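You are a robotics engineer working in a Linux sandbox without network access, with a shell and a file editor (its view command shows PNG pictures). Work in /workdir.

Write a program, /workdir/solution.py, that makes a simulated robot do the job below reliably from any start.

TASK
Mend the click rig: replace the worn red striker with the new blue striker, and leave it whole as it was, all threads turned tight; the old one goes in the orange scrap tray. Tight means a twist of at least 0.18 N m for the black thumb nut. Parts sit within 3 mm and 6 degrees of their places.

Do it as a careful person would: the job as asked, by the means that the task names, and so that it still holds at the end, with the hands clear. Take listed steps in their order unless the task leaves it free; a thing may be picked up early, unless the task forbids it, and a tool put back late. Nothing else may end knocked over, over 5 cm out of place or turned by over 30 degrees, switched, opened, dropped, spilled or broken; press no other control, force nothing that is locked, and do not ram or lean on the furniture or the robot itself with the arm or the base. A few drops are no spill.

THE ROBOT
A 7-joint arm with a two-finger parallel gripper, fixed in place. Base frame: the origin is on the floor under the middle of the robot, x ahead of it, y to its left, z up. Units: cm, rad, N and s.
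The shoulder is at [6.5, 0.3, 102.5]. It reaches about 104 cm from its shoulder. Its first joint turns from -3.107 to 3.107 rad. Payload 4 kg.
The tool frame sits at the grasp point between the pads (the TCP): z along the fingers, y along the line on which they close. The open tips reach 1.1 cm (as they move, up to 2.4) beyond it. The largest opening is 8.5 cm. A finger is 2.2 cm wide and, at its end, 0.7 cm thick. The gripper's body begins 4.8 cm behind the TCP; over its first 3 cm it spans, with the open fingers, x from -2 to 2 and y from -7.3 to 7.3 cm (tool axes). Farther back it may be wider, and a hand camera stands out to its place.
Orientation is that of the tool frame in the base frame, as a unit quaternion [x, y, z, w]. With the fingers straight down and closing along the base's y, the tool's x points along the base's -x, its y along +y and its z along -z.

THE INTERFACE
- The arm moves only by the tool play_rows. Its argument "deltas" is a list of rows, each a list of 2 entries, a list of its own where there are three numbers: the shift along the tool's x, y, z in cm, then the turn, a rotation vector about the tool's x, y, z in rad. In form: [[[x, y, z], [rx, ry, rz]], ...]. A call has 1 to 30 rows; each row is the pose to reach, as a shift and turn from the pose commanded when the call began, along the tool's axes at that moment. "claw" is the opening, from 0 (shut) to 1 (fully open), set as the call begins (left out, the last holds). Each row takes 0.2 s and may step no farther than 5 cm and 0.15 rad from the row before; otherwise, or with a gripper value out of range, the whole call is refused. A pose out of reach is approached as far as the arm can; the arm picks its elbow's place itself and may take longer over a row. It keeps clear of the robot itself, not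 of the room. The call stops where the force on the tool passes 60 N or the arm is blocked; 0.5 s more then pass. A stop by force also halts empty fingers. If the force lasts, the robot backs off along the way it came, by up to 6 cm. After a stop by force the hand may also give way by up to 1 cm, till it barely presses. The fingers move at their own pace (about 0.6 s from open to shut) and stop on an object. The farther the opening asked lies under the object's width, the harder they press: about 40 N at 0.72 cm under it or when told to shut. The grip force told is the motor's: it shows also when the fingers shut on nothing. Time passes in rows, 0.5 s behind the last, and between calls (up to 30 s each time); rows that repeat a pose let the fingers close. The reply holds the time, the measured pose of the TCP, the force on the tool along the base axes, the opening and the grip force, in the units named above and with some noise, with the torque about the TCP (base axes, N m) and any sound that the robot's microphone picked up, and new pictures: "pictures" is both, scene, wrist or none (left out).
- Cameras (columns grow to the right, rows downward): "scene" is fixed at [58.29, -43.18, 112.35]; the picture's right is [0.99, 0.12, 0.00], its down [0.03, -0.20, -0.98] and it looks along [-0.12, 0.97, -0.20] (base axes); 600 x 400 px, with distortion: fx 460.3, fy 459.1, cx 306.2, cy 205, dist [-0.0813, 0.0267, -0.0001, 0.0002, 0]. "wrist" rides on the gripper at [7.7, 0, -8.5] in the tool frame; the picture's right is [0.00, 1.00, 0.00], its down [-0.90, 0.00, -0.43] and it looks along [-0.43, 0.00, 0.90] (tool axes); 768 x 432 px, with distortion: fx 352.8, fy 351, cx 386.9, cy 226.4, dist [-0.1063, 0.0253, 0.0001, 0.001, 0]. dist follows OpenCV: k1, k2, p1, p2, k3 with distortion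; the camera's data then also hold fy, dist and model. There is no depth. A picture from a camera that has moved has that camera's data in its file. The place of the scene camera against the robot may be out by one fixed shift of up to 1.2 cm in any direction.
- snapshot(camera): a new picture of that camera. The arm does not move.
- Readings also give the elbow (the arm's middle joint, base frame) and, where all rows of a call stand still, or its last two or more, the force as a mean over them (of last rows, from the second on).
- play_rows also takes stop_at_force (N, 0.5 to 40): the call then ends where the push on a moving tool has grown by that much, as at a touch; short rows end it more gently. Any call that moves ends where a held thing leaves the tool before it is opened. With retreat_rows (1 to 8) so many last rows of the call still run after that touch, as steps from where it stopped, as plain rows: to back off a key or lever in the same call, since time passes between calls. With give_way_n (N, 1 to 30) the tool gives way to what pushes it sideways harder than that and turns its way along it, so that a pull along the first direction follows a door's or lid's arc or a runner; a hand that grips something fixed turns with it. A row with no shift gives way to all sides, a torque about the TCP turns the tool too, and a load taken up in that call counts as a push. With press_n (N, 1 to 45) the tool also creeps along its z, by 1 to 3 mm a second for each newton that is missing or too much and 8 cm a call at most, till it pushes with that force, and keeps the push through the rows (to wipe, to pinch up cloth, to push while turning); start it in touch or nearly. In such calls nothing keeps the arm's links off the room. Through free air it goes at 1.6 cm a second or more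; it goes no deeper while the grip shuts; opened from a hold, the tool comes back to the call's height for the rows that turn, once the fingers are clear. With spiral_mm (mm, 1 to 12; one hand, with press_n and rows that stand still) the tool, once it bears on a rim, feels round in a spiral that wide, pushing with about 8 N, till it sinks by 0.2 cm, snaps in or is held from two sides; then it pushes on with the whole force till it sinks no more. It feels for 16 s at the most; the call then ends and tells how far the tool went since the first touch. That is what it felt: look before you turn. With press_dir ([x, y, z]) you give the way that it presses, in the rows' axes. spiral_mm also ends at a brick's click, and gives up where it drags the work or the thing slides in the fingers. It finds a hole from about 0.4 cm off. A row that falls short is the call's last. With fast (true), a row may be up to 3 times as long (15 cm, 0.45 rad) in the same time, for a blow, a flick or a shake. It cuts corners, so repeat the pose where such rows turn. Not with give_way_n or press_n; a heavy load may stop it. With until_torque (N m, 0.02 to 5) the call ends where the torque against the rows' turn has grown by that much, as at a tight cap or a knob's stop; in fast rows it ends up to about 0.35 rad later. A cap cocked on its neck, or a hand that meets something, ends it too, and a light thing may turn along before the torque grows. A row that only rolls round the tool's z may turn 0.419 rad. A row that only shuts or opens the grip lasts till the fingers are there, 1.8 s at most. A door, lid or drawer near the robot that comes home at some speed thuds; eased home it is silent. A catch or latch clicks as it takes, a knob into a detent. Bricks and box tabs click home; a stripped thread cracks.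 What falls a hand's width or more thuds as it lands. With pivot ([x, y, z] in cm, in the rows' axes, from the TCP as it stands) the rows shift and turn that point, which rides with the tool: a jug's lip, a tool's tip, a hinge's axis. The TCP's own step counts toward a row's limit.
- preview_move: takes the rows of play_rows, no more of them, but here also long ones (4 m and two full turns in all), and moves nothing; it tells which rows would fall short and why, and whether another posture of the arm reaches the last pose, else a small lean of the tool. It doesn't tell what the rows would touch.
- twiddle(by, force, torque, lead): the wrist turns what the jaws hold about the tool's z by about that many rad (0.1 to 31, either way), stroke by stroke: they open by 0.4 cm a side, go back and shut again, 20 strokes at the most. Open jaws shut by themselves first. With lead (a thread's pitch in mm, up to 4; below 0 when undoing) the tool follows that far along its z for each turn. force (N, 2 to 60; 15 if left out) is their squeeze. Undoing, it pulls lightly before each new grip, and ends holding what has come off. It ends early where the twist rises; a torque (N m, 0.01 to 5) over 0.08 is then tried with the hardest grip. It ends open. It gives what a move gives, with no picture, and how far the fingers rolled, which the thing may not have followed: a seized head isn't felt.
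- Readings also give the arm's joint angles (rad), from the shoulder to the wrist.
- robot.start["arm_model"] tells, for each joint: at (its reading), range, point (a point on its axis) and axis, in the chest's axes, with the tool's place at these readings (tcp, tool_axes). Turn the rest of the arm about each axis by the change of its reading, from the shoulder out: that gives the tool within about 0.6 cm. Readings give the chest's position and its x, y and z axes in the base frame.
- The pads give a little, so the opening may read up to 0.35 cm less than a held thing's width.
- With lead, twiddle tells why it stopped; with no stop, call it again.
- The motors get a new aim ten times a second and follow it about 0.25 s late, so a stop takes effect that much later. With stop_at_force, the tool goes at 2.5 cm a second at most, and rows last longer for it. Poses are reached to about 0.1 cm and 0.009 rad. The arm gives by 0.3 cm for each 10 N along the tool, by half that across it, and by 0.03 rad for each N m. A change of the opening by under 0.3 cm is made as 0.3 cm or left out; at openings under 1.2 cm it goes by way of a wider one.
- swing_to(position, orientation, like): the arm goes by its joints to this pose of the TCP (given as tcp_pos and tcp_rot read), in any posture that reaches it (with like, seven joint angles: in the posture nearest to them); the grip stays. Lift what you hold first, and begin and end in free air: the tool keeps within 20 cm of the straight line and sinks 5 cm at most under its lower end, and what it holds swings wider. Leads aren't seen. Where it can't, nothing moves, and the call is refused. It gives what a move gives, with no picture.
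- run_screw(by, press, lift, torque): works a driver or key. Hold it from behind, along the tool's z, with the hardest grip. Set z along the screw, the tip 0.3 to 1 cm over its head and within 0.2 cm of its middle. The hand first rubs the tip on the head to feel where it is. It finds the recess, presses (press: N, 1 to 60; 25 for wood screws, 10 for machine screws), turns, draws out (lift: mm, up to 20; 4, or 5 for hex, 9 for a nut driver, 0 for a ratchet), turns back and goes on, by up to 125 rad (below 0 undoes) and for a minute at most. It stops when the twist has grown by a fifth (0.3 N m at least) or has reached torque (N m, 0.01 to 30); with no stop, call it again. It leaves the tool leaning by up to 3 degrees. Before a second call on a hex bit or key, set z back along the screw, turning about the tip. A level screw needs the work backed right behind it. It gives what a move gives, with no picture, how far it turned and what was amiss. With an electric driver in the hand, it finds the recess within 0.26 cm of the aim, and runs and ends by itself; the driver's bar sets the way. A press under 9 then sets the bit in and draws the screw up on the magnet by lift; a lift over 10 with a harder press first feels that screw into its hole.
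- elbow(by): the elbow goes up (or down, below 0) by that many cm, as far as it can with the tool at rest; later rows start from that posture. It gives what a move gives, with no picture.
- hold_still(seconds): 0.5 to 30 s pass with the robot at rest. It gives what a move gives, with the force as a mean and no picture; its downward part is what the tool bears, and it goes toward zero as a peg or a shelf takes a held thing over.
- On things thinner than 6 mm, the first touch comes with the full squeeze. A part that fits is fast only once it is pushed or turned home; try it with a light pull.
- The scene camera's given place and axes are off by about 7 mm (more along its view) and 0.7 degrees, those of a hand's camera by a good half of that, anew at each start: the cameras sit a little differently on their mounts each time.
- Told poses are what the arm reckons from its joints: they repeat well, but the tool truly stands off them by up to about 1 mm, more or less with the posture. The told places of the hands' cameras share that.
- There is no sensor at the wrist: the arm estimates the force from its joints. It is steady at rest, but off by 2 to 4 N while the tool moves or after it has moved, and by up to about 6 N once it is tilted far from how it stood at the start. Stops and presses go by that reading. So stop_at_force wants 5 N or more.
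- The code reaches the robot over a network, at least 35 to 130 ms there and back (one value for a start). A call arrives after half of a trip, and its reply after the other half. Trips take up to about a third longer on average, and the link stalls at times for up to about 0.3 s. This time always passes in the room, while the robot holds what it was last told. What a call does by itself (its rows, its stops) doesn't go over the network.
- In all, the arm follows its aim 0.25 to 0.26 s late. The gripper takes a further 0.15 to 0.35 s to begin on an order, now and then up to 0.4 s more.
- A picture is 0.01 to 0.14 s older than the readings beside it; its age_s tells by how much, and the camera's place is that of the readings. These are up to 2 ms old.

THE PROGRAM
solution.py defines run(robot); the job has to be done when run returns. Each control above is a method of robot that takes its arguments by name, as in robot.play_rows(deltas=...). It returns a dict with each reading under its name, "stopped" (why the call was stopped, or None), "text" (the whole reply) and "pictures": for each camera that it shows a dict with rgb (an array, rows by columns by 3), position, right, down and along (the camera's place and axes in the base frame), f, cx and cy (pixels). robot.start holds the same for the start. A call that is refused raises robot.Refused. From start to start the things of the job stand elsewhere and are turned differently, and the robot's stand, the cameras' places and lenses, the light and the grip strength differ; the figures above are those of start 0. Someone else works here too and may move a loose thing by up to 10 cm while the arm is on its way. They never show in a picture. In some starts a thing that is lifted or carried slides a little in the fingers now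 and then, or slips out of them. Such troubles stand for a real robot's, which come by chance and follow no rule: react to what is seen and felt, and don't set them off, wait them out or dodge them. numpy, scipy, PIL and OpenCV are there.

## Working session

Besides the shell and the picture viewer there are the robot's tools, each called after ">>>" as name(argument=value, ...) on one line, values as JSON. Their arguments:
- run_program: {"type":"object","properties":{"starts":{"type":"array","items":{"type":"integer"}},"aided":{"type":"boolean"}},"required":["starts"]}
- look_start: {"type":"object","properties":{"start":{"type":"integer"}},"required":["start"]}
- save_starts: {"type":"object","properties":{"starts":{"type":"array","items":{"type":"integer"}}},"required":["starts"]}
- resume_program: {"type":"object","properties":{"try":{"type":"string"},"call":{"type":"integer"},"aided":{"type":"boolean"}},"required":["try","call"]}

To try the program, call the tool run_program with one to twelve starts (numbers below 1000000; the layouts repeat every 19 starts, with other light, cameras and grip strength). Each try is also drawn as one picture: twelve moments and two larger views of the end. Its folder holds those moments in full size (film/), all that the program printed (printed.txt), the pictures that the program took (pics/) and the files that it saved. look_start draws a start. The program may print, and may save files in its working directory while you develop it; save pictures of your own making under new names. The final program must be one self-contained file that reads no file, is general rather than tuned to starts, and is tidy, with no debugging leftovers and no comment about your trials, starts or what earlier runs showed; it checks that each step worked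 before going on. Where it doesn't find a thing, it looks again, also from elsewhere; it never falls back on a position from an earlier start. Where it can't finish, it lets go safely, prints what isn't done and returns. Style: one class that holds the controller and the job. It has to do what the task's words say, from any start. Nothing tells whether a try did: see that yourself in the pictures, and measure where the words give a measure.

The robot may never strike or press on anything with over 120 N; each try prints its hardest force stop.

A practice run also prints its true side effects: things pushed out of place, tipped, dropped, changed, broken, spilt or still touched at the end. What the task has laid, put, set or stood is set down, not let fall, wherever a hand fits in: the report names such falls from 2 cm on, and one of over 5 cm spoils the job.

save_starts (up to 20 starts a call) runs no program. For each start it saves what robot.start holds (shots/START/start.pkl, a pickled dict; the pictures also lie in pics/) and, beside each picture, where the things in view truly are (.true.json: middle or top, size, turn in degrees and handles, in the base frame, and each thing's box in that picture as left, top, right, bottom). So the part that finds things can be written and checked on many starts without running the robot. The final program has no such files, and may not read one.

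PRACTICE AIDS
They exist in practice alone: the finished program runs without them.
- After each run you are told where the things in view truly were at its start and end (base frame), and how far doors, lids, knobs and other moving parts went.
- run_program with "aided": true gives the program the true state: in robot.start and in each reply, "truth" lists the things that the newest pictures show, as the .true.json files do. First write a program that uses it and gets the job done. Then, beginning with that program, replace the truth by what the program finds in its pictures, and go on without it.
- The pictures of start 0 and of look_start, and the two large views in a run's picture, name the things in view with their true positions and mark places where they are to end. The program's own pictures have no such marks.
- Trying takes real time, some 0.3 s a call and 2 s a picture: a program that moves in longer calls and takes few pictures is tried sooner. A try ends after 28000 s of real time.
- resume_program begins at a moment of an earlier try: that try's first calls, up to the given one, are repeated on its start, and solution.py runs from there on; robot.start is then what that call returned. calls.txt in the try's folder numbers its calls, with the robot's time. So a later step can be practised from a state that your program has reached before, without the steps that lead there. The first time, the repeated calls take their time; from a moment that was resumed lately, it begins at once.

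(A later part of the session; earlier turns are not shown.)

```bash
cd /workdir; ls; ls dev; ls runs | tail -5; wc -l src/*.py; cat dev/build.sh; cat dev/mk.sh
```

```text
__pycache__
dev
pics
runs
shots
solution.py
src
start0
v
L.py
after1.py
arm.txt
base.py
bias.py
build.sh
cal.py
cal803.txt
cal804.txt
cal808.txt
crop.py
disc.py
drops.py
e1.py
e2.py
e3.py
e4.py
e5.py
e6.py
ev.sh
exp.py
final_023.py
final_033.py
final_034.py
fix.pkl
g1.py
g2.py
g3.py
g4.py
g5.py
geo.py
hand.py
head.py
head2.py
head3.py
head4.py
lg.py
mast.py
mast2.py
mast3.py
mk.sh
mont.py
off.py
p607.py
p803.py
p804.py
p808.py
pblock.py
pmast.py
pmast2.py
pmast3.py
psetup.py
res.py
shape.py
slips.py
src_011
src_013
src_014
src_018
src_020
src_022
src_023
src_033
src_035
src_042
sum.py
t1.py
t10.py
t11.py
t12.py
t13.py
t14.py
t15.py
t16.py
t17.py
t2.py
t3.py
t4.py
t5.py
t6.py
t7.py
t8.py
t9.py
tv.py
v607.png
v607b.png
vis.py
vmast.png
x1.py
x2.py
x3.py
x4.py
x5.py
042_start107
042_start109
042_start111
042_start112
042_start115
  403 src/a_vision.py
 1085 src/b_job.py
   79 src/c_dev.py
 1567 total
#!/bin/bash
cd /workdir
if [ "$1" = final ]; then cat src/a_vision.py src/b_job.py > solution.py; else cat src/a_vision.py src/b_job.py src/c_dev.py $2 > solution.py; fi
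python3 -m py_compile solution.py && wc -l solution.py
#!/bin/bash
cd /workdir; cat src/a_vision.py src/b_job.py > /tmp/S.py; python3 -m py_compile /tmp/S.py; awk 'length>120{print FILENAME": "FNR}' src/a_vision.py src/b_job.py
```

```bash
cd /workdir; cat src/a_vision.py
```

```text
"""Mend the click rig: strip it down, swap the red striker for the spare, and build it up again.

Units are cm, rad, N and s. Poses are 4 x 4 frames in the robot's base frame. The rig's frame
lies on the table under the middle of the clamp bar, x along the bar, y towards the plate's back.
"""
from itertools import combinations, islice, product
from types import SimpleNamespace

import cv2
import numpy as np
from scipy.optimize import least_squares
from scipy.spatial.transform import Rotation


# ---------------------------------------------------------------- frames

def frame(place=(0, 0, 0), turn=(0, 0, 0)):
    """A frame from a place and a rotation vector."""
    T = np.eye(4)
    T[:3, :3] = Rotation.from_rotvec(turn).as_matrix()
    T[:3, 3] = place
    return T


def nudge(six):
    return frame(six[:3], six[3:6])


def spin(angle):
    return frame(turn=(0, 0, angle))


def pitch(angle):
    return frame(turn=(0, angle, 0))


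def roll(angle):
    return frame(turn=(angle, 0, 0))


def inv(T):
    return np.linalg.inv(T)


def carry(T, points):
    return np.asarray(points, float) @ T[:3, :3].T + T[:3, 3]


def rotvec(T):
    return Rotation.from_matrix(T[:3, :3]).as_rotvec()


def heading(T):
    return np.arctan2(T[1, 0], T[0, 0])


def wrap(angle, period=2 * np.pi):
    return (angle + period / 2) % period - period / 2


def moved(T, shift):
    """T shifted along the base axes."""
    return frame(shift) @ T


def raised(T, height):
    return moved(T, (0, 0, height))


def apart(A, B):
    return np.linalg.norm(A[:3, 3] - B[:3, 3])


DOWN = roll(np.pi)
YAWS = np.arange(24) * np.pi / 12


# ---------------------------------------------------------------- shapes
# A shape lists convex point sets with their colours, the foremost first.
# None marks a piece that only hides others; a 'hole' hides nothing.

def box(x, y, z):
    return np.array(list(product(x, y, z)), float)


def drum(radius, z, x=0.0):
    turn = np.linspace(0, 2 * np.pi, 40, endpoint=False)
    return np.array([(x + radius * np.cos(t), radius * np.sin(t), h) for h in z for t in turn])


def placed(T, shape):
    return [(carry(T, solid), colour) for solid, colour in shape]


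def striker_shape(colour):
    return [(drum(0.3, (5.7, 6.6)), None), (drum(0.77, (2.2, 5.7)), colour), (drum(0.3, (0, 2.2)), None)]


def lying_striker_shape(colour):
    """With its pins and its tip, dark when worn, which tell its ends apart."""
    return [(drum(0.77, (2.3, 5.7)), colour), (drum(0.36, (0.1, 0.6)), 'black' if colour == 'red' else 'white'),
            (drum(0.33, (0.6, 2.3)), 'steel'), (drum(0.28, (5.7, 6.45)), 'steel')]


def holes(height):
    return [(drum(0.47, [height], x), 'hole') for x in (-STUD_X, STUD_X)]


STUD_X, STRIKER_X = 8.8, 1.6
STRIKER_Z, BUFFER_Z, BLOCK_Z, BAR_Z, NUT_Z, RIG_TOP = 4.1, 9.8, 11.4, 14.0, 14.6, 16.2
BAR_TOP, SPARE_Z, TRAY_FLOOR = 14.6, 0.7, 0.4

KNOB = [(drum(1.355, (0.45, 1.58)), 'black')]
COLLAR = [(drum(0.413, [0]), 'hole'), (drum(0.78, (0, 0.45)), 'brass')]
NUT = [(drum(0.413, [1.58]), 'hole')] + KNOB
BAR = holes(0.6) + [(box((-10.76, 10.76), (-1.18, 1.18), (0, 0.6)), 'yellow')]
BLOCK = holes(2.6) + [(box((-10.08, 10.08), (-1.575, 1.575), [2.6]), 'white'),
                      (box((-10.1, 10.1), (-1.6, 1.6), (0, 2.6)), None)]
BLOCK_SIDE = [(box((x - 1.1, x + 1.1), [1.6], (0.5, 2.1)), 'orange') for x in (-STRIKER_X, STRIKER_X)] + [
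    (box((-10.08, 10.08), [1.6], (0.025, 2.575)), 'white'), BLOCK[-1]]
FLIP = frame((0, 0, 2.6)) @ DOWN
BUFFER = [(drum(0.35, [1.4]), 'hole'), (drum(0.79, (-0.04, 1.4)), 'orange')]
TRAY = [(box((-5.86, 5.86), (-4.37, 4.37), (0, 2.42)), 'orange')]
RIG = (placed(frame((-STUD_X, 0, NUT_Z)), KNOB) + placed(frame((STUD_X, 0, NUT_Z)), KNOB)
       + placed(frame((0, 0, BAR_Z)), BAR[2:]) + placed(frame((0, 0, BLOCK_Z)), BLOCK[3:])
       + [(box((-10.2, 10.2), (-1.3, 1.3), (1, BLOCK_Z)), None), (box((-12, 12), (-5.5, 13.5), (0, 1)), 'slate')])


def finger_reach(width):
    """How far the finger tips stand beyond the TCP at this opening."""
    return 2.4 + 5.7 * (np.sqrt(1 - (width / 11.4 - 0.104) ** 2) - 0.9946)


def finger_solids(width):
    tip, solids = finger_reach(width), []
    for side in (-1, 1):
        y = side * (width / 2 + np.array([0, 0.8, 1.5, 2.7]))
        solids.append(np.r_[box((-1.15, 1.15), y[:2], [tip]), box((-1.15, 1.15), y[[0, 2]], (tip - 1.2, tip - 4))])
        solids.append(np.r_[box((-1.5, 1.5), y[[0, 3]], [tip - 3.7]), box((-2, 2), (y[0], side * 7.3), [-4.8])])
    return solids


# ---------------------------------------------------------------- pictures

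def balanced(rgb):
    """The picture scaled so that its lighter greys, mostly the table, come out neutral and equally bright."""
    pixels = rgb[::4, ::4].reshape(-1, 3)
    greys = pixels[np.ptp(pixels, axis=1) <= 0.25 * pixels.max(1)]
    if len(greys) < 50:
        return rgb
    level = greys.sum(1)
    low, high = np.percentile(level, (55, 85))
    return rgb * (170 / np.maximum(greys[(level >= low) & (level <= high)].mean(0), 20))


def make_view(picture):
    eye = np.eye(4)
    axes = np.array([picture['right'], picture['down'], picture['along']], float).T
    eye[:3, :3] = Rotation.from_matrix(axes).as_matrix()
    eye[:3, 3] = picture['position']
    lens = np.array([[picture['f'], 0, picture['cx']], [0, picture.get('fy', picture['f']), picture['cy']], [0, 0, 1]])
    rgb = balanced(cv2.GaussianBlur(picture['rgb'].astype(np.float32), (0, 0), 0.6))
    return SimpleNamespace(rgb=rgb, told=eye, eye=eye, lens=lens, hand=[],
                           dist=np.array(picture.get('dist', np.zeros(5)), float))


def project(view, points, eye=None):
    eye = view.eye if eye is None else eye
    local = (np.asarray(points, float) - eye[:3, 3]) @ eye[:3, :3]
    depth = np.maximum(local[..., 2], 0.5)
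    x, y = local[..., 0] / depth, local[..., 1] / depth
    k1, k2, p1, p2, k3 = view.dist
    r = np.minimum(x * x + y * y, 2.5)
    gain = 1 + r * (k1 + r * (k2 + r * k3))
    u = x * gain + 2 * p1 * x * y + p2 * (r + 2 * x * x)
    v = y * gain + 2 * p2 * x * y + p1 * (r + 2 * y * y)
    return np.stack([u * view.lens[0, 0] + view.lens[0, 2], v * view.lens[1, 1] + view.lens[1, 2]], -1)


def on_level(view, pixels, z):
    """Where the rays of these pixels meet the level plane at height z."""
    flat = cv2.undistortPoints(np.asarray(pixels, float).reshape(-1, 1, 2), view.lens, view.dist)[:, 0]
    rays = np.c_[flat, np.ones(len(flat))] @ view.eye[:3, :3].T
    return view.eye[:3, 3] + rays * ((z - view.eye[2, 3]) / np.minimum(rays[:, 2], -1e-3))[:, None]


def sample(image, pixels):
    grid = pixels.reshape(len(pixels), -1, 2).astype(np.float32)
    values = cv2.remap(image, grid[..., 0], grid[..., 1], cv2.INTER_LINEAR, borderMode=cv2.BORDER_REPLICATE)
    return values.reshape(pixels.shape[:-1] + image.shape[2:])


def ramp(value, low, high):
    return np.clip((value - low) / (high - low), 0, 1)


def likeness(rgb, colour):
    """How well balanced pixels fit a colour's name, from 0 to 1."""
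    r, g, b = rgb[..., 0], rgb[..., 1], rgb[..., 2]
    top = np.maximum(np.maximum(r, g), b) + 6
    warm, hue = ramp((r - b) / top, 0.4, 0.58), (g - b) / np.maximum(r - b, 1)
    if colour == 'yellow':
        return warm * ramp(hue, 0.56, 0.66)
    if colour == 'brass':
        return warm * ramp(hue, 0.4, 0.5)
    if colour == 'orange':
        return warm * ramp(hue, 0.13, 0.22) * ramp(hue, 0.62, 0.53)
    if colour == 'red':
        return warm * ramp(hue, 0.2, 0.1)
    if colour == 'blue':
        return ramp((b - r) / top, 0.4, 0.55) * ramp((b - g) / top, 0.28, 0.4)
    if colour == 'slate':
        return ramp((b - r) / top, 0.1, 0.22) * ramp((b - g) / top, 0.36, 0.27) * ramp(top, 190, 160)
    return ramp(top, 110, 80) * ramp((top - np.minimum(np.minimum(r, g), b)) / top, 0.5, 0.35)


def covered(view, solids, margin=3):
    """Mask of the pixels behind these convex solids (base frame)."""
    mask = np.zeros(view.rgb.shape[:2], np.uint8)
    for solid in solids:
        mates = solid[:, None] if len(solid) < 20 else np.roll(solid, len(solid) // 2, axis=0)
        dense = np.linspace(solid, mates, 5).reshape(-1, 3)
        dense = dense[(dense - view.eye[:3, 3]) @ view.eye[:3, 2] > 0.5]
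        if len(dense):
            cv2.fillConvexPoly(mask, cv2.convexHull(np.clip(project(view, dense), -3000, 3000).astype(np.int32)), 1)
    return cv2.dilate(mask, np.ones((2 * margin + 1,) * 2, np.uint8)) > 0


def patches(mask, least, most=40):
    """The pixels (column, row) of each connected patch of a mask, the largest first."""
    count, labels, stats, _ = cv2.connectedComponentsWithStats(mask.astype(np.uint8))
    order = [k for k in 1 + np.argsort(-stats[1:, 4]) if stats[k, 4] >= least]
    return [np.argwhere(labels == k)[:, ::-1] for k in order[:most]]


def colour_patches(view, colour, least=20):
    return patches((likeness(view.rgb, colour) > 0.5) & ~covered(view, view.hand), least)


def span(points):
    """Middle, heading and length of a longish cloud of points on a level."""
    middle = points.mean(0)
    axis = np.linalg.svd(points[:, :2] - middle[:2], full_matrices=False)[2][0]
    along = (points[:, :2] - middle[:2]) @ axis
    middle[:2] += axis * (along.max() + along.min()) / 2
    return middle, np.arctan2(axis[1], axis[0]), np.ptp(along)


def outline(view, pose, solid, hidden, spacing=4.0):
    """Visible points on a convex solid's outline (in its own frame), and their outward normals."""
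    local = carry(inv(view.eye) @ pose, solid)
    flat = view.lens[0, 0] * local[:, :2] / np.maximum(local[:, 2:], 0.5)
    ring = cv2.convexHull(flat.astype(np.float32), returnPoints=False)[:, 0]
    ring = np.r_[ring, ring[0]]
    run = np.r_[0, np.cumsum(np.linalg.norm(np.diff(flat[ring], axis=0), axis=1))]
    at = np.linspace(0, run[-1], int(np.clip(run[-1] / spacing, 16, 240)), endpoint=False)
    points, ahead = (np.stack([np.interp(a, run, solid[ring, k]) for k in range(3)], 1) for a in (at, at + 0.2))
    pixels = project(view, carry(pose, points))
    along = project(view, carry(pose, ahead)) - pixels
    normals = along[:, ::-1] * (1, -1) / np.maximum(np.linalg.norm(along, axis=1), 1e-9)[:, None]
    keep = np.all((pixels > 3) & (pixels < np.array(hidden.shape[::-1]) - 4), axis=1)
    keep[keep] = ~hidden[pixels[keep, 1].astype(int), pixels[keep, 0].astype(int)]
    return points[keep], normals[keep]


def outlines(view, pose, shape, blockers=()):
    """Points, normals and colour of each visible outline of a shape."""
    hidden, found = covered(view, list(view.hand) + list(blockers)), []
    for solid, colour in shape:
        if colour:
            found.append((*outline(view, pose, solid, hidden), colour))
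        if colour != 'hole':
            hidden = hidden | covered(view, [carry(pose, solid)])
    return [entry for entry in found if len(entry[0])]


def edge_strength(inner, outer, colour):
    """How strongly two colours, from either side of an outline, speak for a thing's edge."""
    if colour == 'hole':
        return ramp((outer - inner).mean(-1), 0, 40)
    step = ramp(np.linalg.norm(outer - inner, axis=-1), 3, 40)
    if colour == 'steel':
        return step
    if colour == 'white':
        return step * ramp((inner - outer).mean(-1), -12, 4)
    return step * likeness(inner, colour) * (1 - 0.9 * likeness(outer, colour))


def find_edges(view, pixels, normals, colour, reach):
    """Offsets along the normals to the thing's edge, finer than a pixel, and their weights."""
    t = np.arange(-reach - 2.5, reach + 2.6, 0.5)
    line = pixels[:, None] + t[None, :, None] * normals[:, None]
    side = normals[:, None, ::-1] * (1, -1)
    colours = (sample(view.rgb, line - side) + sample(view.rgb, line) + sample(view.rgb, line + side)) / 3
    strength = edge_strength(colours[:, :-10], colours[:, 10:], colour)
    slope = np.linalg.norm(colours[:, 7:-3] - colours[:, 3:-7], axis=-1)
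    best = np.argmax(strength * np.sqrt(slope) * (1 - 0.3 * np.abs(t[5:-5]) / reach), axis=1)
    rows = np.arange(len(pixels))
    window = colours[rows[:, None], best[:, None] + np.arange(11)]
    step = window[:, -1] - window[:, 0]
    share = np.einsum('ntc,nc->nt', window - window[:, :1], step) / np.maximum((step ** 2).sum(1), 1)[:, None]
    return t[best + 10] - 0.5 * (np.clip(share, -0.2, 1.2).sum(1) - 0.5), strength[rows, best]


def fit(views, pose, shape, freedom, blockers=(), mount_freedom=(0,) * 6, reaches=(8, 4, 2.5)):
    """Refine a thing's pose on its outlines in the views.

    freedom: how far the pose may be out (three shifts, three turns, in its own frame).
    mount_freedom: the same for the camera on its mount, which is then fitted too.
    reaches: how many pixels to either side an edge is sought, round by round.
    """
    sigma = np.r_[freedom, mount_freedom].astype(float)
    free, x, eyes = sigma > 0, np.zeros(12), [view.eye for view in views]
    views = [SimpleNamespace(**vars(view)) for view in views]

    def misfit(values):
        y = np.zeros(12)
        y[free] = values
        at, fix = pose @ nudge(y), nudge(y[6:])
        return np.concatenate([((project(views[k], carry(at, points), eyes[k] @ fix) - goal) * normals).sum(1)
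                               for k, points, normals, goal, _ in marks])

    for reach in reaches:
        at, marks = pose @ nudge(x), []
        for k, view in enumerate(views):
            view.eye = eyes[k] @ nudge(x[6:])
            for points, normals, colour in outlines(view, at, shape, blockers):
                pixels = project(view, carry(at, points))
                offset, weight = find_edges(view, pixels, normals, colour, reach)
                if colour == 'hole':
                    weight[weight > 0.2] *= 3
                marks.append((k, points, normals, pixels + offset[:, None] * normals, weight))
        if not marks:
            return SimpleNamespace(pose=pose, mount=np.eye(4), match=0.0, count=0, sought=0)
        weight, scale = np.concatenate([mark[4] for mark in marks]), reach / 4
        for _ in range(4):
            trust = np.sqrt(weight / (1 + (misfit(x[free]) / scale) ** 2))
            x[free] = least_squares(lambda v: np.r_[trust * misfit(v), v / sigma[free]], x[free],
                                    x_scale=sigma[free], method='lm', max_nfev=40).x
    good = (np.abs(misfit(x[free])) < 1.2) & (weight > 0.2)
    return SimpleNamespace(pose=pose @ nudge(x), mount=nudge(x[6:]),
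                           match=good.mean(), count=good.sum(), sought=len(good))


def spot_rig(view):
    """The rig's rough pose from one picture: the yellow bar's length gives its distance, the plate its back."""
    best, eye = None, view.eye[:3, 3]
    for patch in colour_patches(view, 'yellow', 60)[:5]:
        middle, yaw, length = span(on_level(view, patch, eye[2] - 1))
        middle = eye + (middle - eye) * 22 / length
        if np.hypot(*middle[:2]) > 130:
            continue
        for turn in (yaw, yaw + np.pi):
            guess = frame(middle - (0, 0, BAR_TOP), (0, 0, turn))
            found = fit([view], guess, RIG, (4, 4, 4, 0, 0, 0.15), reaches=(24, 12, 6, 3))
            if found.match > 0.62 and found.count > 60 and (best is None or found.match > best.match):
                best = found
    return best


def dark_spots(view, level):
    """Places on a level where the picture shows a small dark spot, such as a hole."""
    grey = view.rgb.mean(-1)
    size = int(1.8 * view.lens[0, 0] / (view.eye[2, 3] - level)) | 1
    around = cv2.morphologyEx(grey, cv2.MORPH_CLOSE, np.ones((size, size), np.uint8))
    mask = (around > 140) & (grey < 0.68 * around) & ~covered(view, view.hand)
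    spots = [on_level(view, patch, level) for patch in patches(mask, 12, 150)]
    return [spot.mean(0) for spot in spots if 0.4 < span(spot)[2] < 1.5]


def hole_pairs(view, level, distance):
    """Pairs of holes on a level, that far apart and with a light surface between them."""
    for first, second in combinations(dark_spots(view, level), 2):
        if abs(np.linalg.norm(first - second) - distance) < 0.7:
            between = sample(view.rgb, project(view, np.linspace(first, second, 30)[2:-2]))
            if np.mean(between.min(-1) > 135) > 0.75:
                yield np.array([first, second])


def coil_pairs(view, level):
    """Pairs of copper patches on a level, as far apart as the coils that show in the block's sides."""
    spots = [on_level(view, patch, level).mean(0) for patch in colour_patches(view, 'orange', 60)]
    return [np.array(pair) for pair in combinations(spots, 2) if abs(np.linalg.norm(pair[0] - pair[1]) - 3.2) < 0.5]


def disc_contrast(view, pose):
    """How much the two steel discs stand out from the top of a coil block at this pose."""
    inner, outer = (np.array([sample(view.rgb, project(view, carry(pose, drum(radius, [2.6], x))))
                              for x in (-STRIKER_X, STRIKER_X)]) for radius in (0.85, 1.42))
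    return np.linalg.norm(np.median(inner - outer, axis=1), axis=1).max()


def is_bare(view, points, blockers):
    """Whether these points of the table are mostly in sight and all of one plain grey."""
    pixels = np.rint(project(view, points)).astype(int)
    hidden = covered(view, list(view.hand) + list(blockers))
    pixels = pixels[np.all((pixels >= 0) & (pixels < hidden.shape[::-1]), axis=1)]
    pixels = pixels[~hidden[pixels[:, 1], pixels[:, 0]]]
    if len(pixels) < len(points) / 3:
        return False
    colours = view.rgb[pixels[:, 1], pixels[:, 0]]
    plain = (np.ptp(colours, axis=1) < 35) & (colours.mean(1) > 0.6 * np.median(colours))
    return np.median(colours) > 100 and plain.mean() > 0.985
```

```bash
cd /workdir; sed -n 1,420p src/b_job.py
```

```text
# ---------------------------------------------------------------- parts and room

def new_rest(kind, shape, at, freedom, low=0.15):
    """A way in which a part may come to rest, with what then shows of it, in a level frame under it: its stance.

    at: the part's frame in the stance. freedom: as for fit. low: the height of the finger tips that take it.
    """
    return SimpleNamespace(kind=kind, shape=placed(at, shape), at=at, freedom=freedom, low=low,
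                           turns=(0, np.pi) if kind in ('lying', 'aside') else (0,))


def lying(shape, radius, held_at):
    """A round part on its side, its top towards the stance's x."""
    return new_rest('lying', shape, frame((-held_at, 0, radius)) @ pitch(np.pi / 2), (1, 1, 0, 0, 0, 0.3))


def upturned(shape, height):
    return new_rest('upturned', shape, frame((0, 0, height)) @ pitch(np.pi), (1, 1, 0, 0, 0, 0))


def propped(shape, kind='propped', at=np.eye(4), cant=0.2, low=0.15):
    """A long part that may rest partly on something else."""
    return new_rest(kind, shape, at, (1, 1, 1, cant, 0.1, 0.15), low)


def resting(part, pose):
    """The way in which a part at this pose rests, and its stance."""
    rest = min(part.rests, key=lambda rest: abs(rest.at[2, 2] - pose[2, 2]))
    return rest, max((pose @ spin(turn) @ inv(rest.at) for turn in rest.turns), key=lambda T: T[2, 2])


def new_part(name, shape, colour, width=0.0, play=0.0, low=0.0, draw=0.0, squeeze=0.0, long=False, fallen=()):
    """A loose thing, its frame in the middle of its foot.

    width, play, squeeze: the jaws on it, how much wider they open, and as asked (soft things are not gripped fully).
    low: the finger tips' height over its foot. draw: how deep it sits in or on its seat.
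    fallen: the ways in which it may rest besides standing.
    Filled in later are pose (where it was last), home (its place in the rig), and where it may wait:
    in a socket, or else on the table near a spot. foot is its height over the table as it waits.
    """
    points = np.concatenate([solid for solid, _ in shape])
    hover = max(points[:, 2].max() - low + 2, 4.5 if long else 3.5)
    standing = new_rest('standing', shape, np.eye(4), (1, 1, 0, 0, 0, 0.15 if points[:, 0].max() > 2 else 0), low)
    return SimpleNamespace(name=name, shape=shape, colour=colour, bounds=(points.min(0), points.max(0)),
                           width=width, play=play, draw=draw, squeeze=squeeze, hover=hover, long=long,
                           rests=[standing, *fallen], pose=None, home=None, socket=None, spot=None, foot=0.0)


def holds(part, rest):
    """(cost, yaw, tilt, x, y) of the tool on a part.

    One that stands is taken from above, a long one off its middle, so that the camera sees one of its holes.
    One that has fallen over is taken from far over, so that it can be turned up; where there is no room
    for that, it is taken from above, if need be by its ends, and moved first.
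    """
    if part.long:
        return [(cost, yaw, 0, x * np.cos(yaw), 0) for cost, x in ((0, 2), (10, 4.5)) for yaw in (0, np.pi)]
    if rest.kind == 'lying':
        middle, shifts = rest.at[0, 3] + part.bounds[1][2] / 2, (0, 0.6, -0.6)
        return ([(0, np.pi, CAMERA_UP, 0, 0), (1, 0, CAMERA_DOWN, 0, 0)]
                + [(20 + abs(tilt) + abs(x) / 2, yaw, tilt, x, 0)
                   for yaw, tilt, x in product((0, np.pi), (0, 0.4, -0.4), shifts)]
                + [(23 + abs(y) / 2, yaw, 0, middle, y) for yaw, y in product((np.pi / 2, -np.pi / 2), shifts)])
    if rest.kind == 'upturned':
        return [(0 if tilt else 20, yaw, tilt, 0, 0) for yaw in YAWS for tilt in (CAMERA_UP, CAMERA_DOWN, 0)]
    return [(6 * tilt, yaw, tilt, 0, 0) for yaw in YAWS for tilt in ((0,) if part.shape is NUT else (0, 0.25, 0.4))]


def endwise(grip):
    """Whether the pads bear on the foot and the top of a part with this frame in the tool's."""
    return abs(grip[1, 2]) > 0.7


def breadth(part, grip):
    return part.bounds[1][2] if endwise(grip) else part.width


def jaws_around(part, grip):
    return breadth(part, grip) + part.play


def hold_on(part, rest, yaw, tilt, x, y):
    """The tool's frame in a part's stance."""
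    height = rest.low + PAD * np.cos(tilt) + 1.1 * abs(np.sin(tilt))
    pads = frame((x, y, height), (0, 0, yaw)) @ DOWN @ pitch(tilt)
    return pads @ frame((0, 0, PAD - finger_reach(breadth(part, inv(pads) @ rest.at))))


def squared(part, grip):
    """A part's frame in the tool's, as the pads leave it: they centre it, but it may slide and pitch between them."""
    if endwise(grip):
        middle = frame((0, 0, breadth(part, grip) / 2)) @ roll(np.pi / 2)
        return squared(part, grip @ middle) @ inv(middle)
    turned = np.pi if grip[1, 1] > 0 else 0
    place = grip[0, 3], np.clip(grip[1, 3], -0.08, 0.08), grip[2, 3]
    return frame(place) @ pitch(np.arctan2(-grip[0, 2], -grip[2, 2])) @ DOWN @ spin(turned)


def hand_balls(opening):
    """Fingers, links, palm, camera and wrist as balls (x, y, z, radius) in the tool's frame."""
    tip, half = finger_reach(opening), opening / 2
    balls = [(x, side * (half + 0.35 + 0.15 * back), tip - 0.35 - back, 0.35)
             for x in (-0.75, 0, 0.75) for side in (-1, 1) for back in (0, 0.7, 1.4, 2.1, 2.8)]
    balls += [(x, side * (half + y), z, 1.2) for x in (-0.7, 0.7) for side in (-1, 1)
              for y, z in ((1.3, -2.6), (1.8, -4.5), (2.6, -6.5))]
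    balls += [(0, 0, -7, 2.3), (-4.3, 0, -8.7, 2.0), (8, 0, -9.2, 2.0), (5.5, 0, -10.5, 1.2)]
    return np.array(balls + [(0, 0, -z, 4.3 if z < 18 else 5.5) for z in (11.5, 15, 20, 25, 31)])


def gap(points, pose, bounds):
    """Distances of points from a box, below zero inside it."""
    local = carry(inv(pose), points)
    out = np.maximum(bounds[0] - local, local - bounds[1])
    return np.linalg.norm(np.maximum(out, 0), axis=1) + np.minimum(out.max(1), 0)


def clear_heights(poses, balls, boxes):
    """The least height of each tool pose at which its balls pass all boxes 2 cm aside or 1 cm above."""
    points, radii = np.array([carry(pose, balls[:, :3]) for pose in poses]), balls[:, 3]
    flat, lifts = points.reshape(-1, 3).copy(), []
    for pose, bounds in boxes:
        levels = carry(pose, box(*np.transpose(bounds)))[:, 2]
        flat[:, 2] = levels.mean()
        near = gap(flat, pose, bounds).reshape(len(poses), -1) < radii + 2
        lifts.append(np.where(near, levels.max() + 1 + radii - points[..., 2], -np.inf).max(1))
    return np.array(poses)[:, 2, 3] + np.max(lifts, axis=0)


WORK_PLACE = np.array([(-45, -28, 0), (45, 20, 0)])
TABLE = np.array([(-36, -21.5, 0), (36, 15, 1)])
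CLUTTER = np.array([(-90, -90, 0), (90, 90, 2.5)])
PLATE = np.array([(-12, -5.5, -1), (12, 13.5, 1)])
STAND = np.array([(-1.2, -1.2, -SPARE_Z), (1.2, 1.2, 2.2)])

# Boxes in the rig's frame that the hand keeps out of.
FIXTURES = [np.array(corners, float) for corners in (
    [(-90, -90, -9), (90, 90, 0)],          # table
    [(-90, 17, 0), (90, 90, 27)],           # instruction card
    [(-90, -3, 0), (-50, 90, 27)],          # next work place
    PLATE,
    [(-3.5, -3, 0), (3.5, 10, 5)],          # mouse
    [(-10.2, -1.3, 0), (10.2, 1.3, 6.3)],   # guide
    *([(x - r, -r, 0), (x + r, r, top)]     # posts and their studs
      for x in (-STUD_X, STUD_X) for r, top in ((0.8, BLOCK_Z), (0.4, RIG_TOP))))]

UPPER_ARM, FOREARM, ARM_SPAN, WRIST_BACK, FULL_OPENING, PAD = 42.1, 31.4, 72.0, 31.0, 8.5, 0.7
THREAD_PITCH, NUT_TORQUE, NUT_ENTERED, DISCS_SHOW = 1.25, 0.4, 0.8, 8.0

# Where parts may be put, as x, y and yaw in the rig's frame: to wait, and to be turned over.
FRONT_ROWS = range(-24, 25, 3), (-11.5, -15, -18.5), (0,)
ALL_ROUND = range(-32, 33, 2), np.arange(-18.5, 6, 1.75), YAWS

# The robot's own mast, the room that its head may take up, and a first joint's angle that keeps the arm off both.
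OWN_MAST, OWN_HEAD, FRONT = np.array([(-6, 17.5, 0), (-6, 17.5, 150)]), np.array([(-19, 10, 147.5), (7, 30, 160)]), 0.55

# The two tilts of the tool, a quarter turn apart, at which the hand still clears the table.
CAMERA_UP, CAMERA_DOWN = 0.9, 0.9 - np.pi / 2

# From where the rig is first looked at: x, y, yaw and height of the tool in the rig's frame.
SURVEY = [(2, -12, 0, 36), (2, 0, 0, 29), (0, 1, np.pi / 2, 25), (-3, 0, np.pi, 25),
          (-7, 0, 0, 23), (11, 0, 0, 23), (3, 0, 0, 22.7)]

# Sideways shifts with which a part is offered to its seat: three spirals from the middle, each wider than the last.
PROBES = [carry(spin(2.4 * k + count), (0.06 * np.sqrt(k), 0, 0)) for count in (7, 12, 20) for k in range(count)]

# Where else a held part is sought in the fingers: shifts along the tool's x and z, and a pitch.
SLIDES = [(0, 0.6, 0), (0, 0, 0.1), (0, 0, -0.1), (0.7, 0, 0), (-0.7, 0, 0), (0, 0, 0.3), (0, 0, -0.3)]


class RigMender:
    """Moves the arm and does the job. InterruptedError ends one attempt at a step; RuntimeError ends the job."""

    def __init__(self, robot):
        self.robot = robot
        self.arm = robot.start['arm_model']
        self.chest = np.eye(4)
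        self.chest[:3, :3] = np.array(robot.start['chest axes'], float).T
        self.chest[:3, 3] = robot.start['chest position']
        self.shoulder = carry(self.chest, self.arm['point'][1])
        self.read(robot.start)
        self.aim = self.tool
        self.mount = np.eye(4)
        self.rig = self.held = self.grip = self.overview = None

        fallen = lying(KNOB + COLLAR[1:], 1.355, 1.3), upturned(COLLAR + KNOB, 1.58)
        self.nuts = [new_part(f'{side} thumb nut', NUT, 'black', 2.8, 1.6, 0.35, 1.6, fallen=fallen)
                     for side in ('left', 'right')]
        self.bar = new_part('clamp bar', BAR, 'yellow', 2.4, 1.6, 0.13, 2.2, long=True, fallen=[propped(BAR)])
        fallen = (propped(BLOCK), propped(BLOCK_SIDE, 'aside', frame((0, 1.3, 1.6)) @ roll(np.pi / 2), 0.02, 1.9),
                  propped(placed(FLIP, BLOCK), 'upturned', FLIP, 0.02, 1.5))
        self.block = new_part('coil block', BLOCK, 'white', 3.2, 1.8, 0.7, 4.8, long=True, fallen=fallen)
        self.buffer, self.good_buffer = (
            new_part(name, BUFFER, 'orange', 1.6, 1.8, 0.25, 0.9, squeeze=0.8, fallen=[lying(BUFFER[1:], 0.79, 0.9)])
            for name in ('buffer', 'other buffer'))
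        self.worn, self.spare, self.good = (
            new_part(f'{name} striker', striker_shape(colour), colour, 1.6, 1.8, 3.6, 2.2,
                     fallen=[lying(lying_striker_shape(colour), 0.77, 4.3)])
            for name, colour in (('worn', 'red'), ('new', 'blue'), ('other', 'blue')))
        self.tray = new_part('scrap tray', TRAY, 'orange')
        self.parts = self.nuts + [self.bar, self.block, self.buffer, self.good_buffer,
                                  self.worn, self.spare, self.good, self.tray]

    # ------------------------------------------------------------ the arm

    def read(self, reply):
        self.tool = frame(reply['tcp_pos'], Rotation.from_quat(reply['tcp_rot']).as_rotvec())
        self.width, self.joints = reply['width'], reply['joint angles']
        self.stopped = reply.get('stopped') or ''

    def follow_load(self):
        """Keep the held part's pose up to date, and notice when it has gone."""
        part = self.held
        if part:
            part.pose = self.tool @ self.grip
            if 'left the tool' in self.stopped or self.width < breadth(part, self.grip) - 0.65:
                self.held = None
                raise InterruptedError(f'the {part.name} slipped out of the fingers')

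    def held_upright(self):
        """Whether the held part's top is towards the palm."""
        return self.grip[2, 2] < -0.85

    def forward(self, joints):
        T = np.eye(4)
        T[:3, :3], T[:3, 3] = np.array(self.arm['tool_axes']).T, self.arm['tcp']
        for k in reversed(range(7)):
            turn = frame(self.arm['point'][k], np.array(self.arm['axis'][k]) * (joints[k] - self.arm['at'][k]))
            T = turn @ frame(-np.array(self.arm['point'][k])) @ T
        return self.chest @ T

    def wrist_from_shoulder(self, goal):
        return carry(goal, (0, 0, -WRIST_BACK)) - self.shoulder

    def posture(self, goal):
        """Joint angles for a tool pose, away from all limits, the elbow as upright as the robot's own body allows."""
        wrist = self.wrist_from_shoulder(goal)
        if np.linalg.norm(wrist) > ARM_SPAN + 0.9:
            return None
        bearing = np.arctan2(wrist[1], wrist[0])

        def misfit(joints, lean):
            T = self.forward(joints)
            return np.r_[T[:3, 3] - goal[:3, 3], 30 * rotvec(T @ inv(goal)), 3 * (joints[2] - lean)]

        for lean in (0, -0.3, -0.6, -0.9, -1.2):
            guess = bearing + lean, 0.6, lean, 1.3, 0, 1.2, wrap(heading(goal) - bearing)
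            solved = least_squares(misfit, guess, args=(lean,), method='lm')
            elbow = carry(spin(solved.x[0]) @ pitch(solved.x[1]), (0, 0, UPPER_ARM))
            links = self.shoulder + np.r_[np.linspace(elbow, 0, 12), np.linspace(elbow, wrist, 12)]
            if gap(links, np.eye(4), OWN_HEAD)[0] > 5.4 and gap(links, np.eye(4), OWN_MAST).min() > 11:
                break
        low, high = np.array(self.arm['range']).T
        fits = solved.cost < 0.01 and np.all((solved.x > low + 0.08) & (solved.x < high - 0.08)) and solved.x[5] > 0.3
        return solved.x if fits else None

    def within_reach(self, goal):
        """The pose, drawn level towards the shoulder as far as the arm needs."""
        wrist = self.wrist_from_shoulder(goal)
        room = np.sqrt(max(ARM_SPAN ** 2 - wrist[2] ** 2, 0)) / np.hypot(*wrist[:2])
        return moved(goal, np.r_[wrist[:2] * min(room - 1, 0), 0])

    def line(self, goal, step=3.0, rest=1, **options):
        """Go straight to a pose; tell whether the tool got there unhindered."""
        while True:
            way = inv(self.aim) @ goal
            shift, turn = way[:3, 3], rotvec(way)
            count = int(np.ceil(max(np.linalg.norm(shift) / step, np.linalg.norm(turn) / 0.12, 1)))
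            shares = [k / count for k in range(1, min(count, 30 - rest) + 1)]
            shares += [1.0] * rest if shares[-1] == 1 else []
            rows = [[(shift * share).tolist(), (turn * share).tolist()] for share in shares]
            self.read(self.robot.play_rows(deltas=rows, **options))
            share = shares[-1]
            if "row's line" in self.stopped:
                share = (inv(self.aim) @ self.tool)[:3, 3] @ shift / max(shift @ shift, 1e-9)
            self.aim = self.aim @ frame(shift * share, turn * share)
            if apart(self.aim, self.tool) > 0.6 or 'measured one' in self.stopped:
                self.aim = self.tool
            self.follow_load()
            if self.stopped or share == 1:
                return not self.stopped

    def must_go(self, goal, **options):
        if not self.line(goal, **options):
            raise InterruptedError(f'a move was cut short: {self.stopped}')

    def swing_in(self, joints, goal):
        """Go by the joints to a pose in this posture; tell whether the arm had a way there."""
        try:
            self.read(self.robot.swing_to(position=goal[:3, 3].tolist(), like=joints.tolist(),
                                          orientation=Rotation.from_matrix(goal[:3, :3]).as_quat().tolist()))
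        except self.robot.Refused:
            return False
        self.aim = self.tool if self.stopped else goal
        self.follow_load()
        return True

    def face_front(self, joints):
        """Take up this posture turned to the front, if its elbow is on the side of the robot's own head."""
        if joints is not None and joints[0] > FRONT and joints[1] > 0:
            joints = np.r_[FRONT, joints[1:]]
            self.swing_in(joints, self.forward(joints))

    def leave_own_head(self):
        """If the arm is on the side of the robot's own head, dip the forearm under it and turn to the front."""
        if self.joints[0] > FRONT and self.joints[1] > 0:
            dip = max(self.tool[2, 3] - self.shoulder[2], 0) / FOREARM
            joints = self.joints + dip * np.array([0, 0, 0, 1, 0, -1, 0])
            self.swing_in(joints, self.forward(joints))
            self.face_front(joints)

    def swing(self, goal):
        """Go to a pose by the joints, elbow up; tell whether the arm had a way there."""
        joints = self.posture(goal)
        if joints is None or not self.swing_in(joints, goal):
            return False
        why = self.stopped
        if "robot's body" in why:
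            self.leave_own_head()
        if why:
            raise InterruptedError(f'a swing was cut short: {why}')
        return True

    def over(self, goal):
        """The pose above this one at which hand and load pass over the rig."""
        hang = 3.5 if not self.held else max(3.5, np.linalg.norm(self.grip[:3, 3]))
        return self.within_reach(raised(goal, max(self.rig[2, 3] + RIG_TOP + hang + 3 - goal[2, 3], 0)))

    def cross_to(self, goal):
        """Rise and swing over a pose, if need be by way of an upright hand; tell whether the arm had a way."""
        above = self.over(self.aim)
        if above[2, 3] > self.aim[2, 3] + 0.3:
            self.must_go(above, rest=0)
        above = self.over(goal)
        detours = self.within_reach(frame(above[:3, 3], (0, 0, heading(above))) @ DOWN), self.lookout(0, -10, height=28)
        return self.swing(above) or any(self.swing(detour) and self.swing(above) for detour in detours)

    def hump(self, goal, lane):
        """Tool poses, a row apart, from over this pose to over another, as low as hand and load can pass.

        The way has one hump with sloping sides. Its middle half keeps in front of the lane, a y in the rig's frame.
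        """
        shares, turn = np.linspace(0, 1, 41), rotvec(inv(self.aim) @ goal)

        def poses(track):
            return [moved(self.aim @ frame(turn=turn * share), place - self.aim[:3, 3]) for *place, share in track]

        track = np.c_[np.linspace(self.aim[:3, 3], goal[:3, 3], len(shares)), shares]
        behind = np.maximum(carry(inv(self.rig), track[:, :3])[:, 1] - lane, 0)
        track[:, :3] -= np.outer(behind * ramp(np.abs(shares - 0.5), 0.5, 0.25), self.rig[:3, 1])
        load = carry(self.grip, box(*np.linspace(*self.held.bounds, 5).T))
        balls = np.r_[hand_balls(self.width), np.c_[load, np.zeros(len(load))]]
        heights = clear_heights(poses(track), balls, self.obstacles(self.held) + [(self.rig, CLUTTER)])
        heights[[0, -1]] = np.maximum(heights[[0, -1]], track[[0, -1], 2])
        heights = np.minimum(np.maximum.accumulate(heights), np.maximum.accumulate(heights[::-1])[::-1])
        run = np.r_[0, np.cumsum(np.linalg.norm(np.diff(track[:, :2], axis=0), axis=1))]
        track[:, 2] = (heights - 2.5 * np.abs(run[:, None] - run)).max(1)
        steps = np.diff(track, axis=0)
        rows = np.maximum(np.linalg.norm(steps[:, :3], axis=1) / 2, steps[:, 3] * np.linalg.norm(turn) / 0.12)
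        rows = np.r_[0, np.cumsum(rows)]
        marks = np.linspace(0, rows[-1], int(rows[-1]) + 2)
        return poses(np.transpose([np.interp(marks, rows, column) for column in track.T]))

    def rows_to(self, poses):
        return [[(inv(self.aim) @ pose)[:3, 3].tolist(), rotvec(inv(self.aim) @ pose).tolist()] for pose in poses]

    def low_way(self, goal):
        """The lower of the ways straight to a pose and round the rig's front; None if the arm cannot follow it."""
        way = min((self.hump(goal, lane) for lane in (np.inf, -7.5)),
                  key=lambda way: sum(pose[2, 3] - self.rig[2, 3] for pose in way))
        rows = self.rows_to(way[:-1:len(way) // 30 + 1] + way[-1:])
        return None if 'would fall short' in self.robot.preview_move(deltas=rows) else way

    def glide(self, goal):
        """Carry the held part low to a pose; tell whether the arm got there."""
        way = self.low_way(goal)
        if not way:
            return False
        if apart(way[0], self.aim) > 0.3:
            self.must_go(way[0], step=2.0, rest=0)
        for leg in (way[k:k + 29] for k in range(1, len(way), 29)):
            self.read(self.robot.play_rows(deltas=self.rows_to(leg + leg[-1:])))
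            self.aim = self.tool if self.stopped else leg[-1]
            self.follow_load()
            if self.stopped:
                return False
        return apart(goal, self.aim) < 0.01 or self.line(goal, step=2.0)

    def travel(self, goal):
        """Go to a pose: with a load by a low way if there is one, else up, across and down."""
        if self.held and (np.allclose(goal, self.aim, atol=0.01) or self.glide(goal)):
            return
        if not self.cross_to(goal):
            raise InterruptedError('the arm has no way to a pose')
        if apart(goal, self.aim) > 0.01:
            self.must_go(goal, step=2.0)
        else:
            self.read(self.robot.hold_still(seconds=0.5))

    def jaws(self, width):
        self.line(self.aim, rest=0, claw=width / FULL_OPENING)

    def feel(self, goal, force=6, step=0.2):
        """Creep towards a pose; tell whether something was touched on the way."""
        return not self.line(goal, step=step, rest=0, stop_at_force=force)

    def twiddle(self, angle, **options):
        """Turn a nut along its thread; give how far the fingers rolled.

        If earlier strokes have left the elbow swung far out, the open hand first comes down on the nut anew.
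        """
        if abs(self.joints[2]) > 1.3 and self.width > 3.5:
            goal = frame(self.aim[:3, 3], (0, 0, heading(self.rig))) @ DOWN
            self.travel(raised(goal, 3))
            self.must_go(goal, step=0.4, stop_at_force=10)
        reply = self.robot.twiddle(by=angle, lead=np.copysign(THREAD_PITCH, angle), force=30, **options)
        self.read(reply)
        self.aim = self.tool
        if self.width < 1:
```

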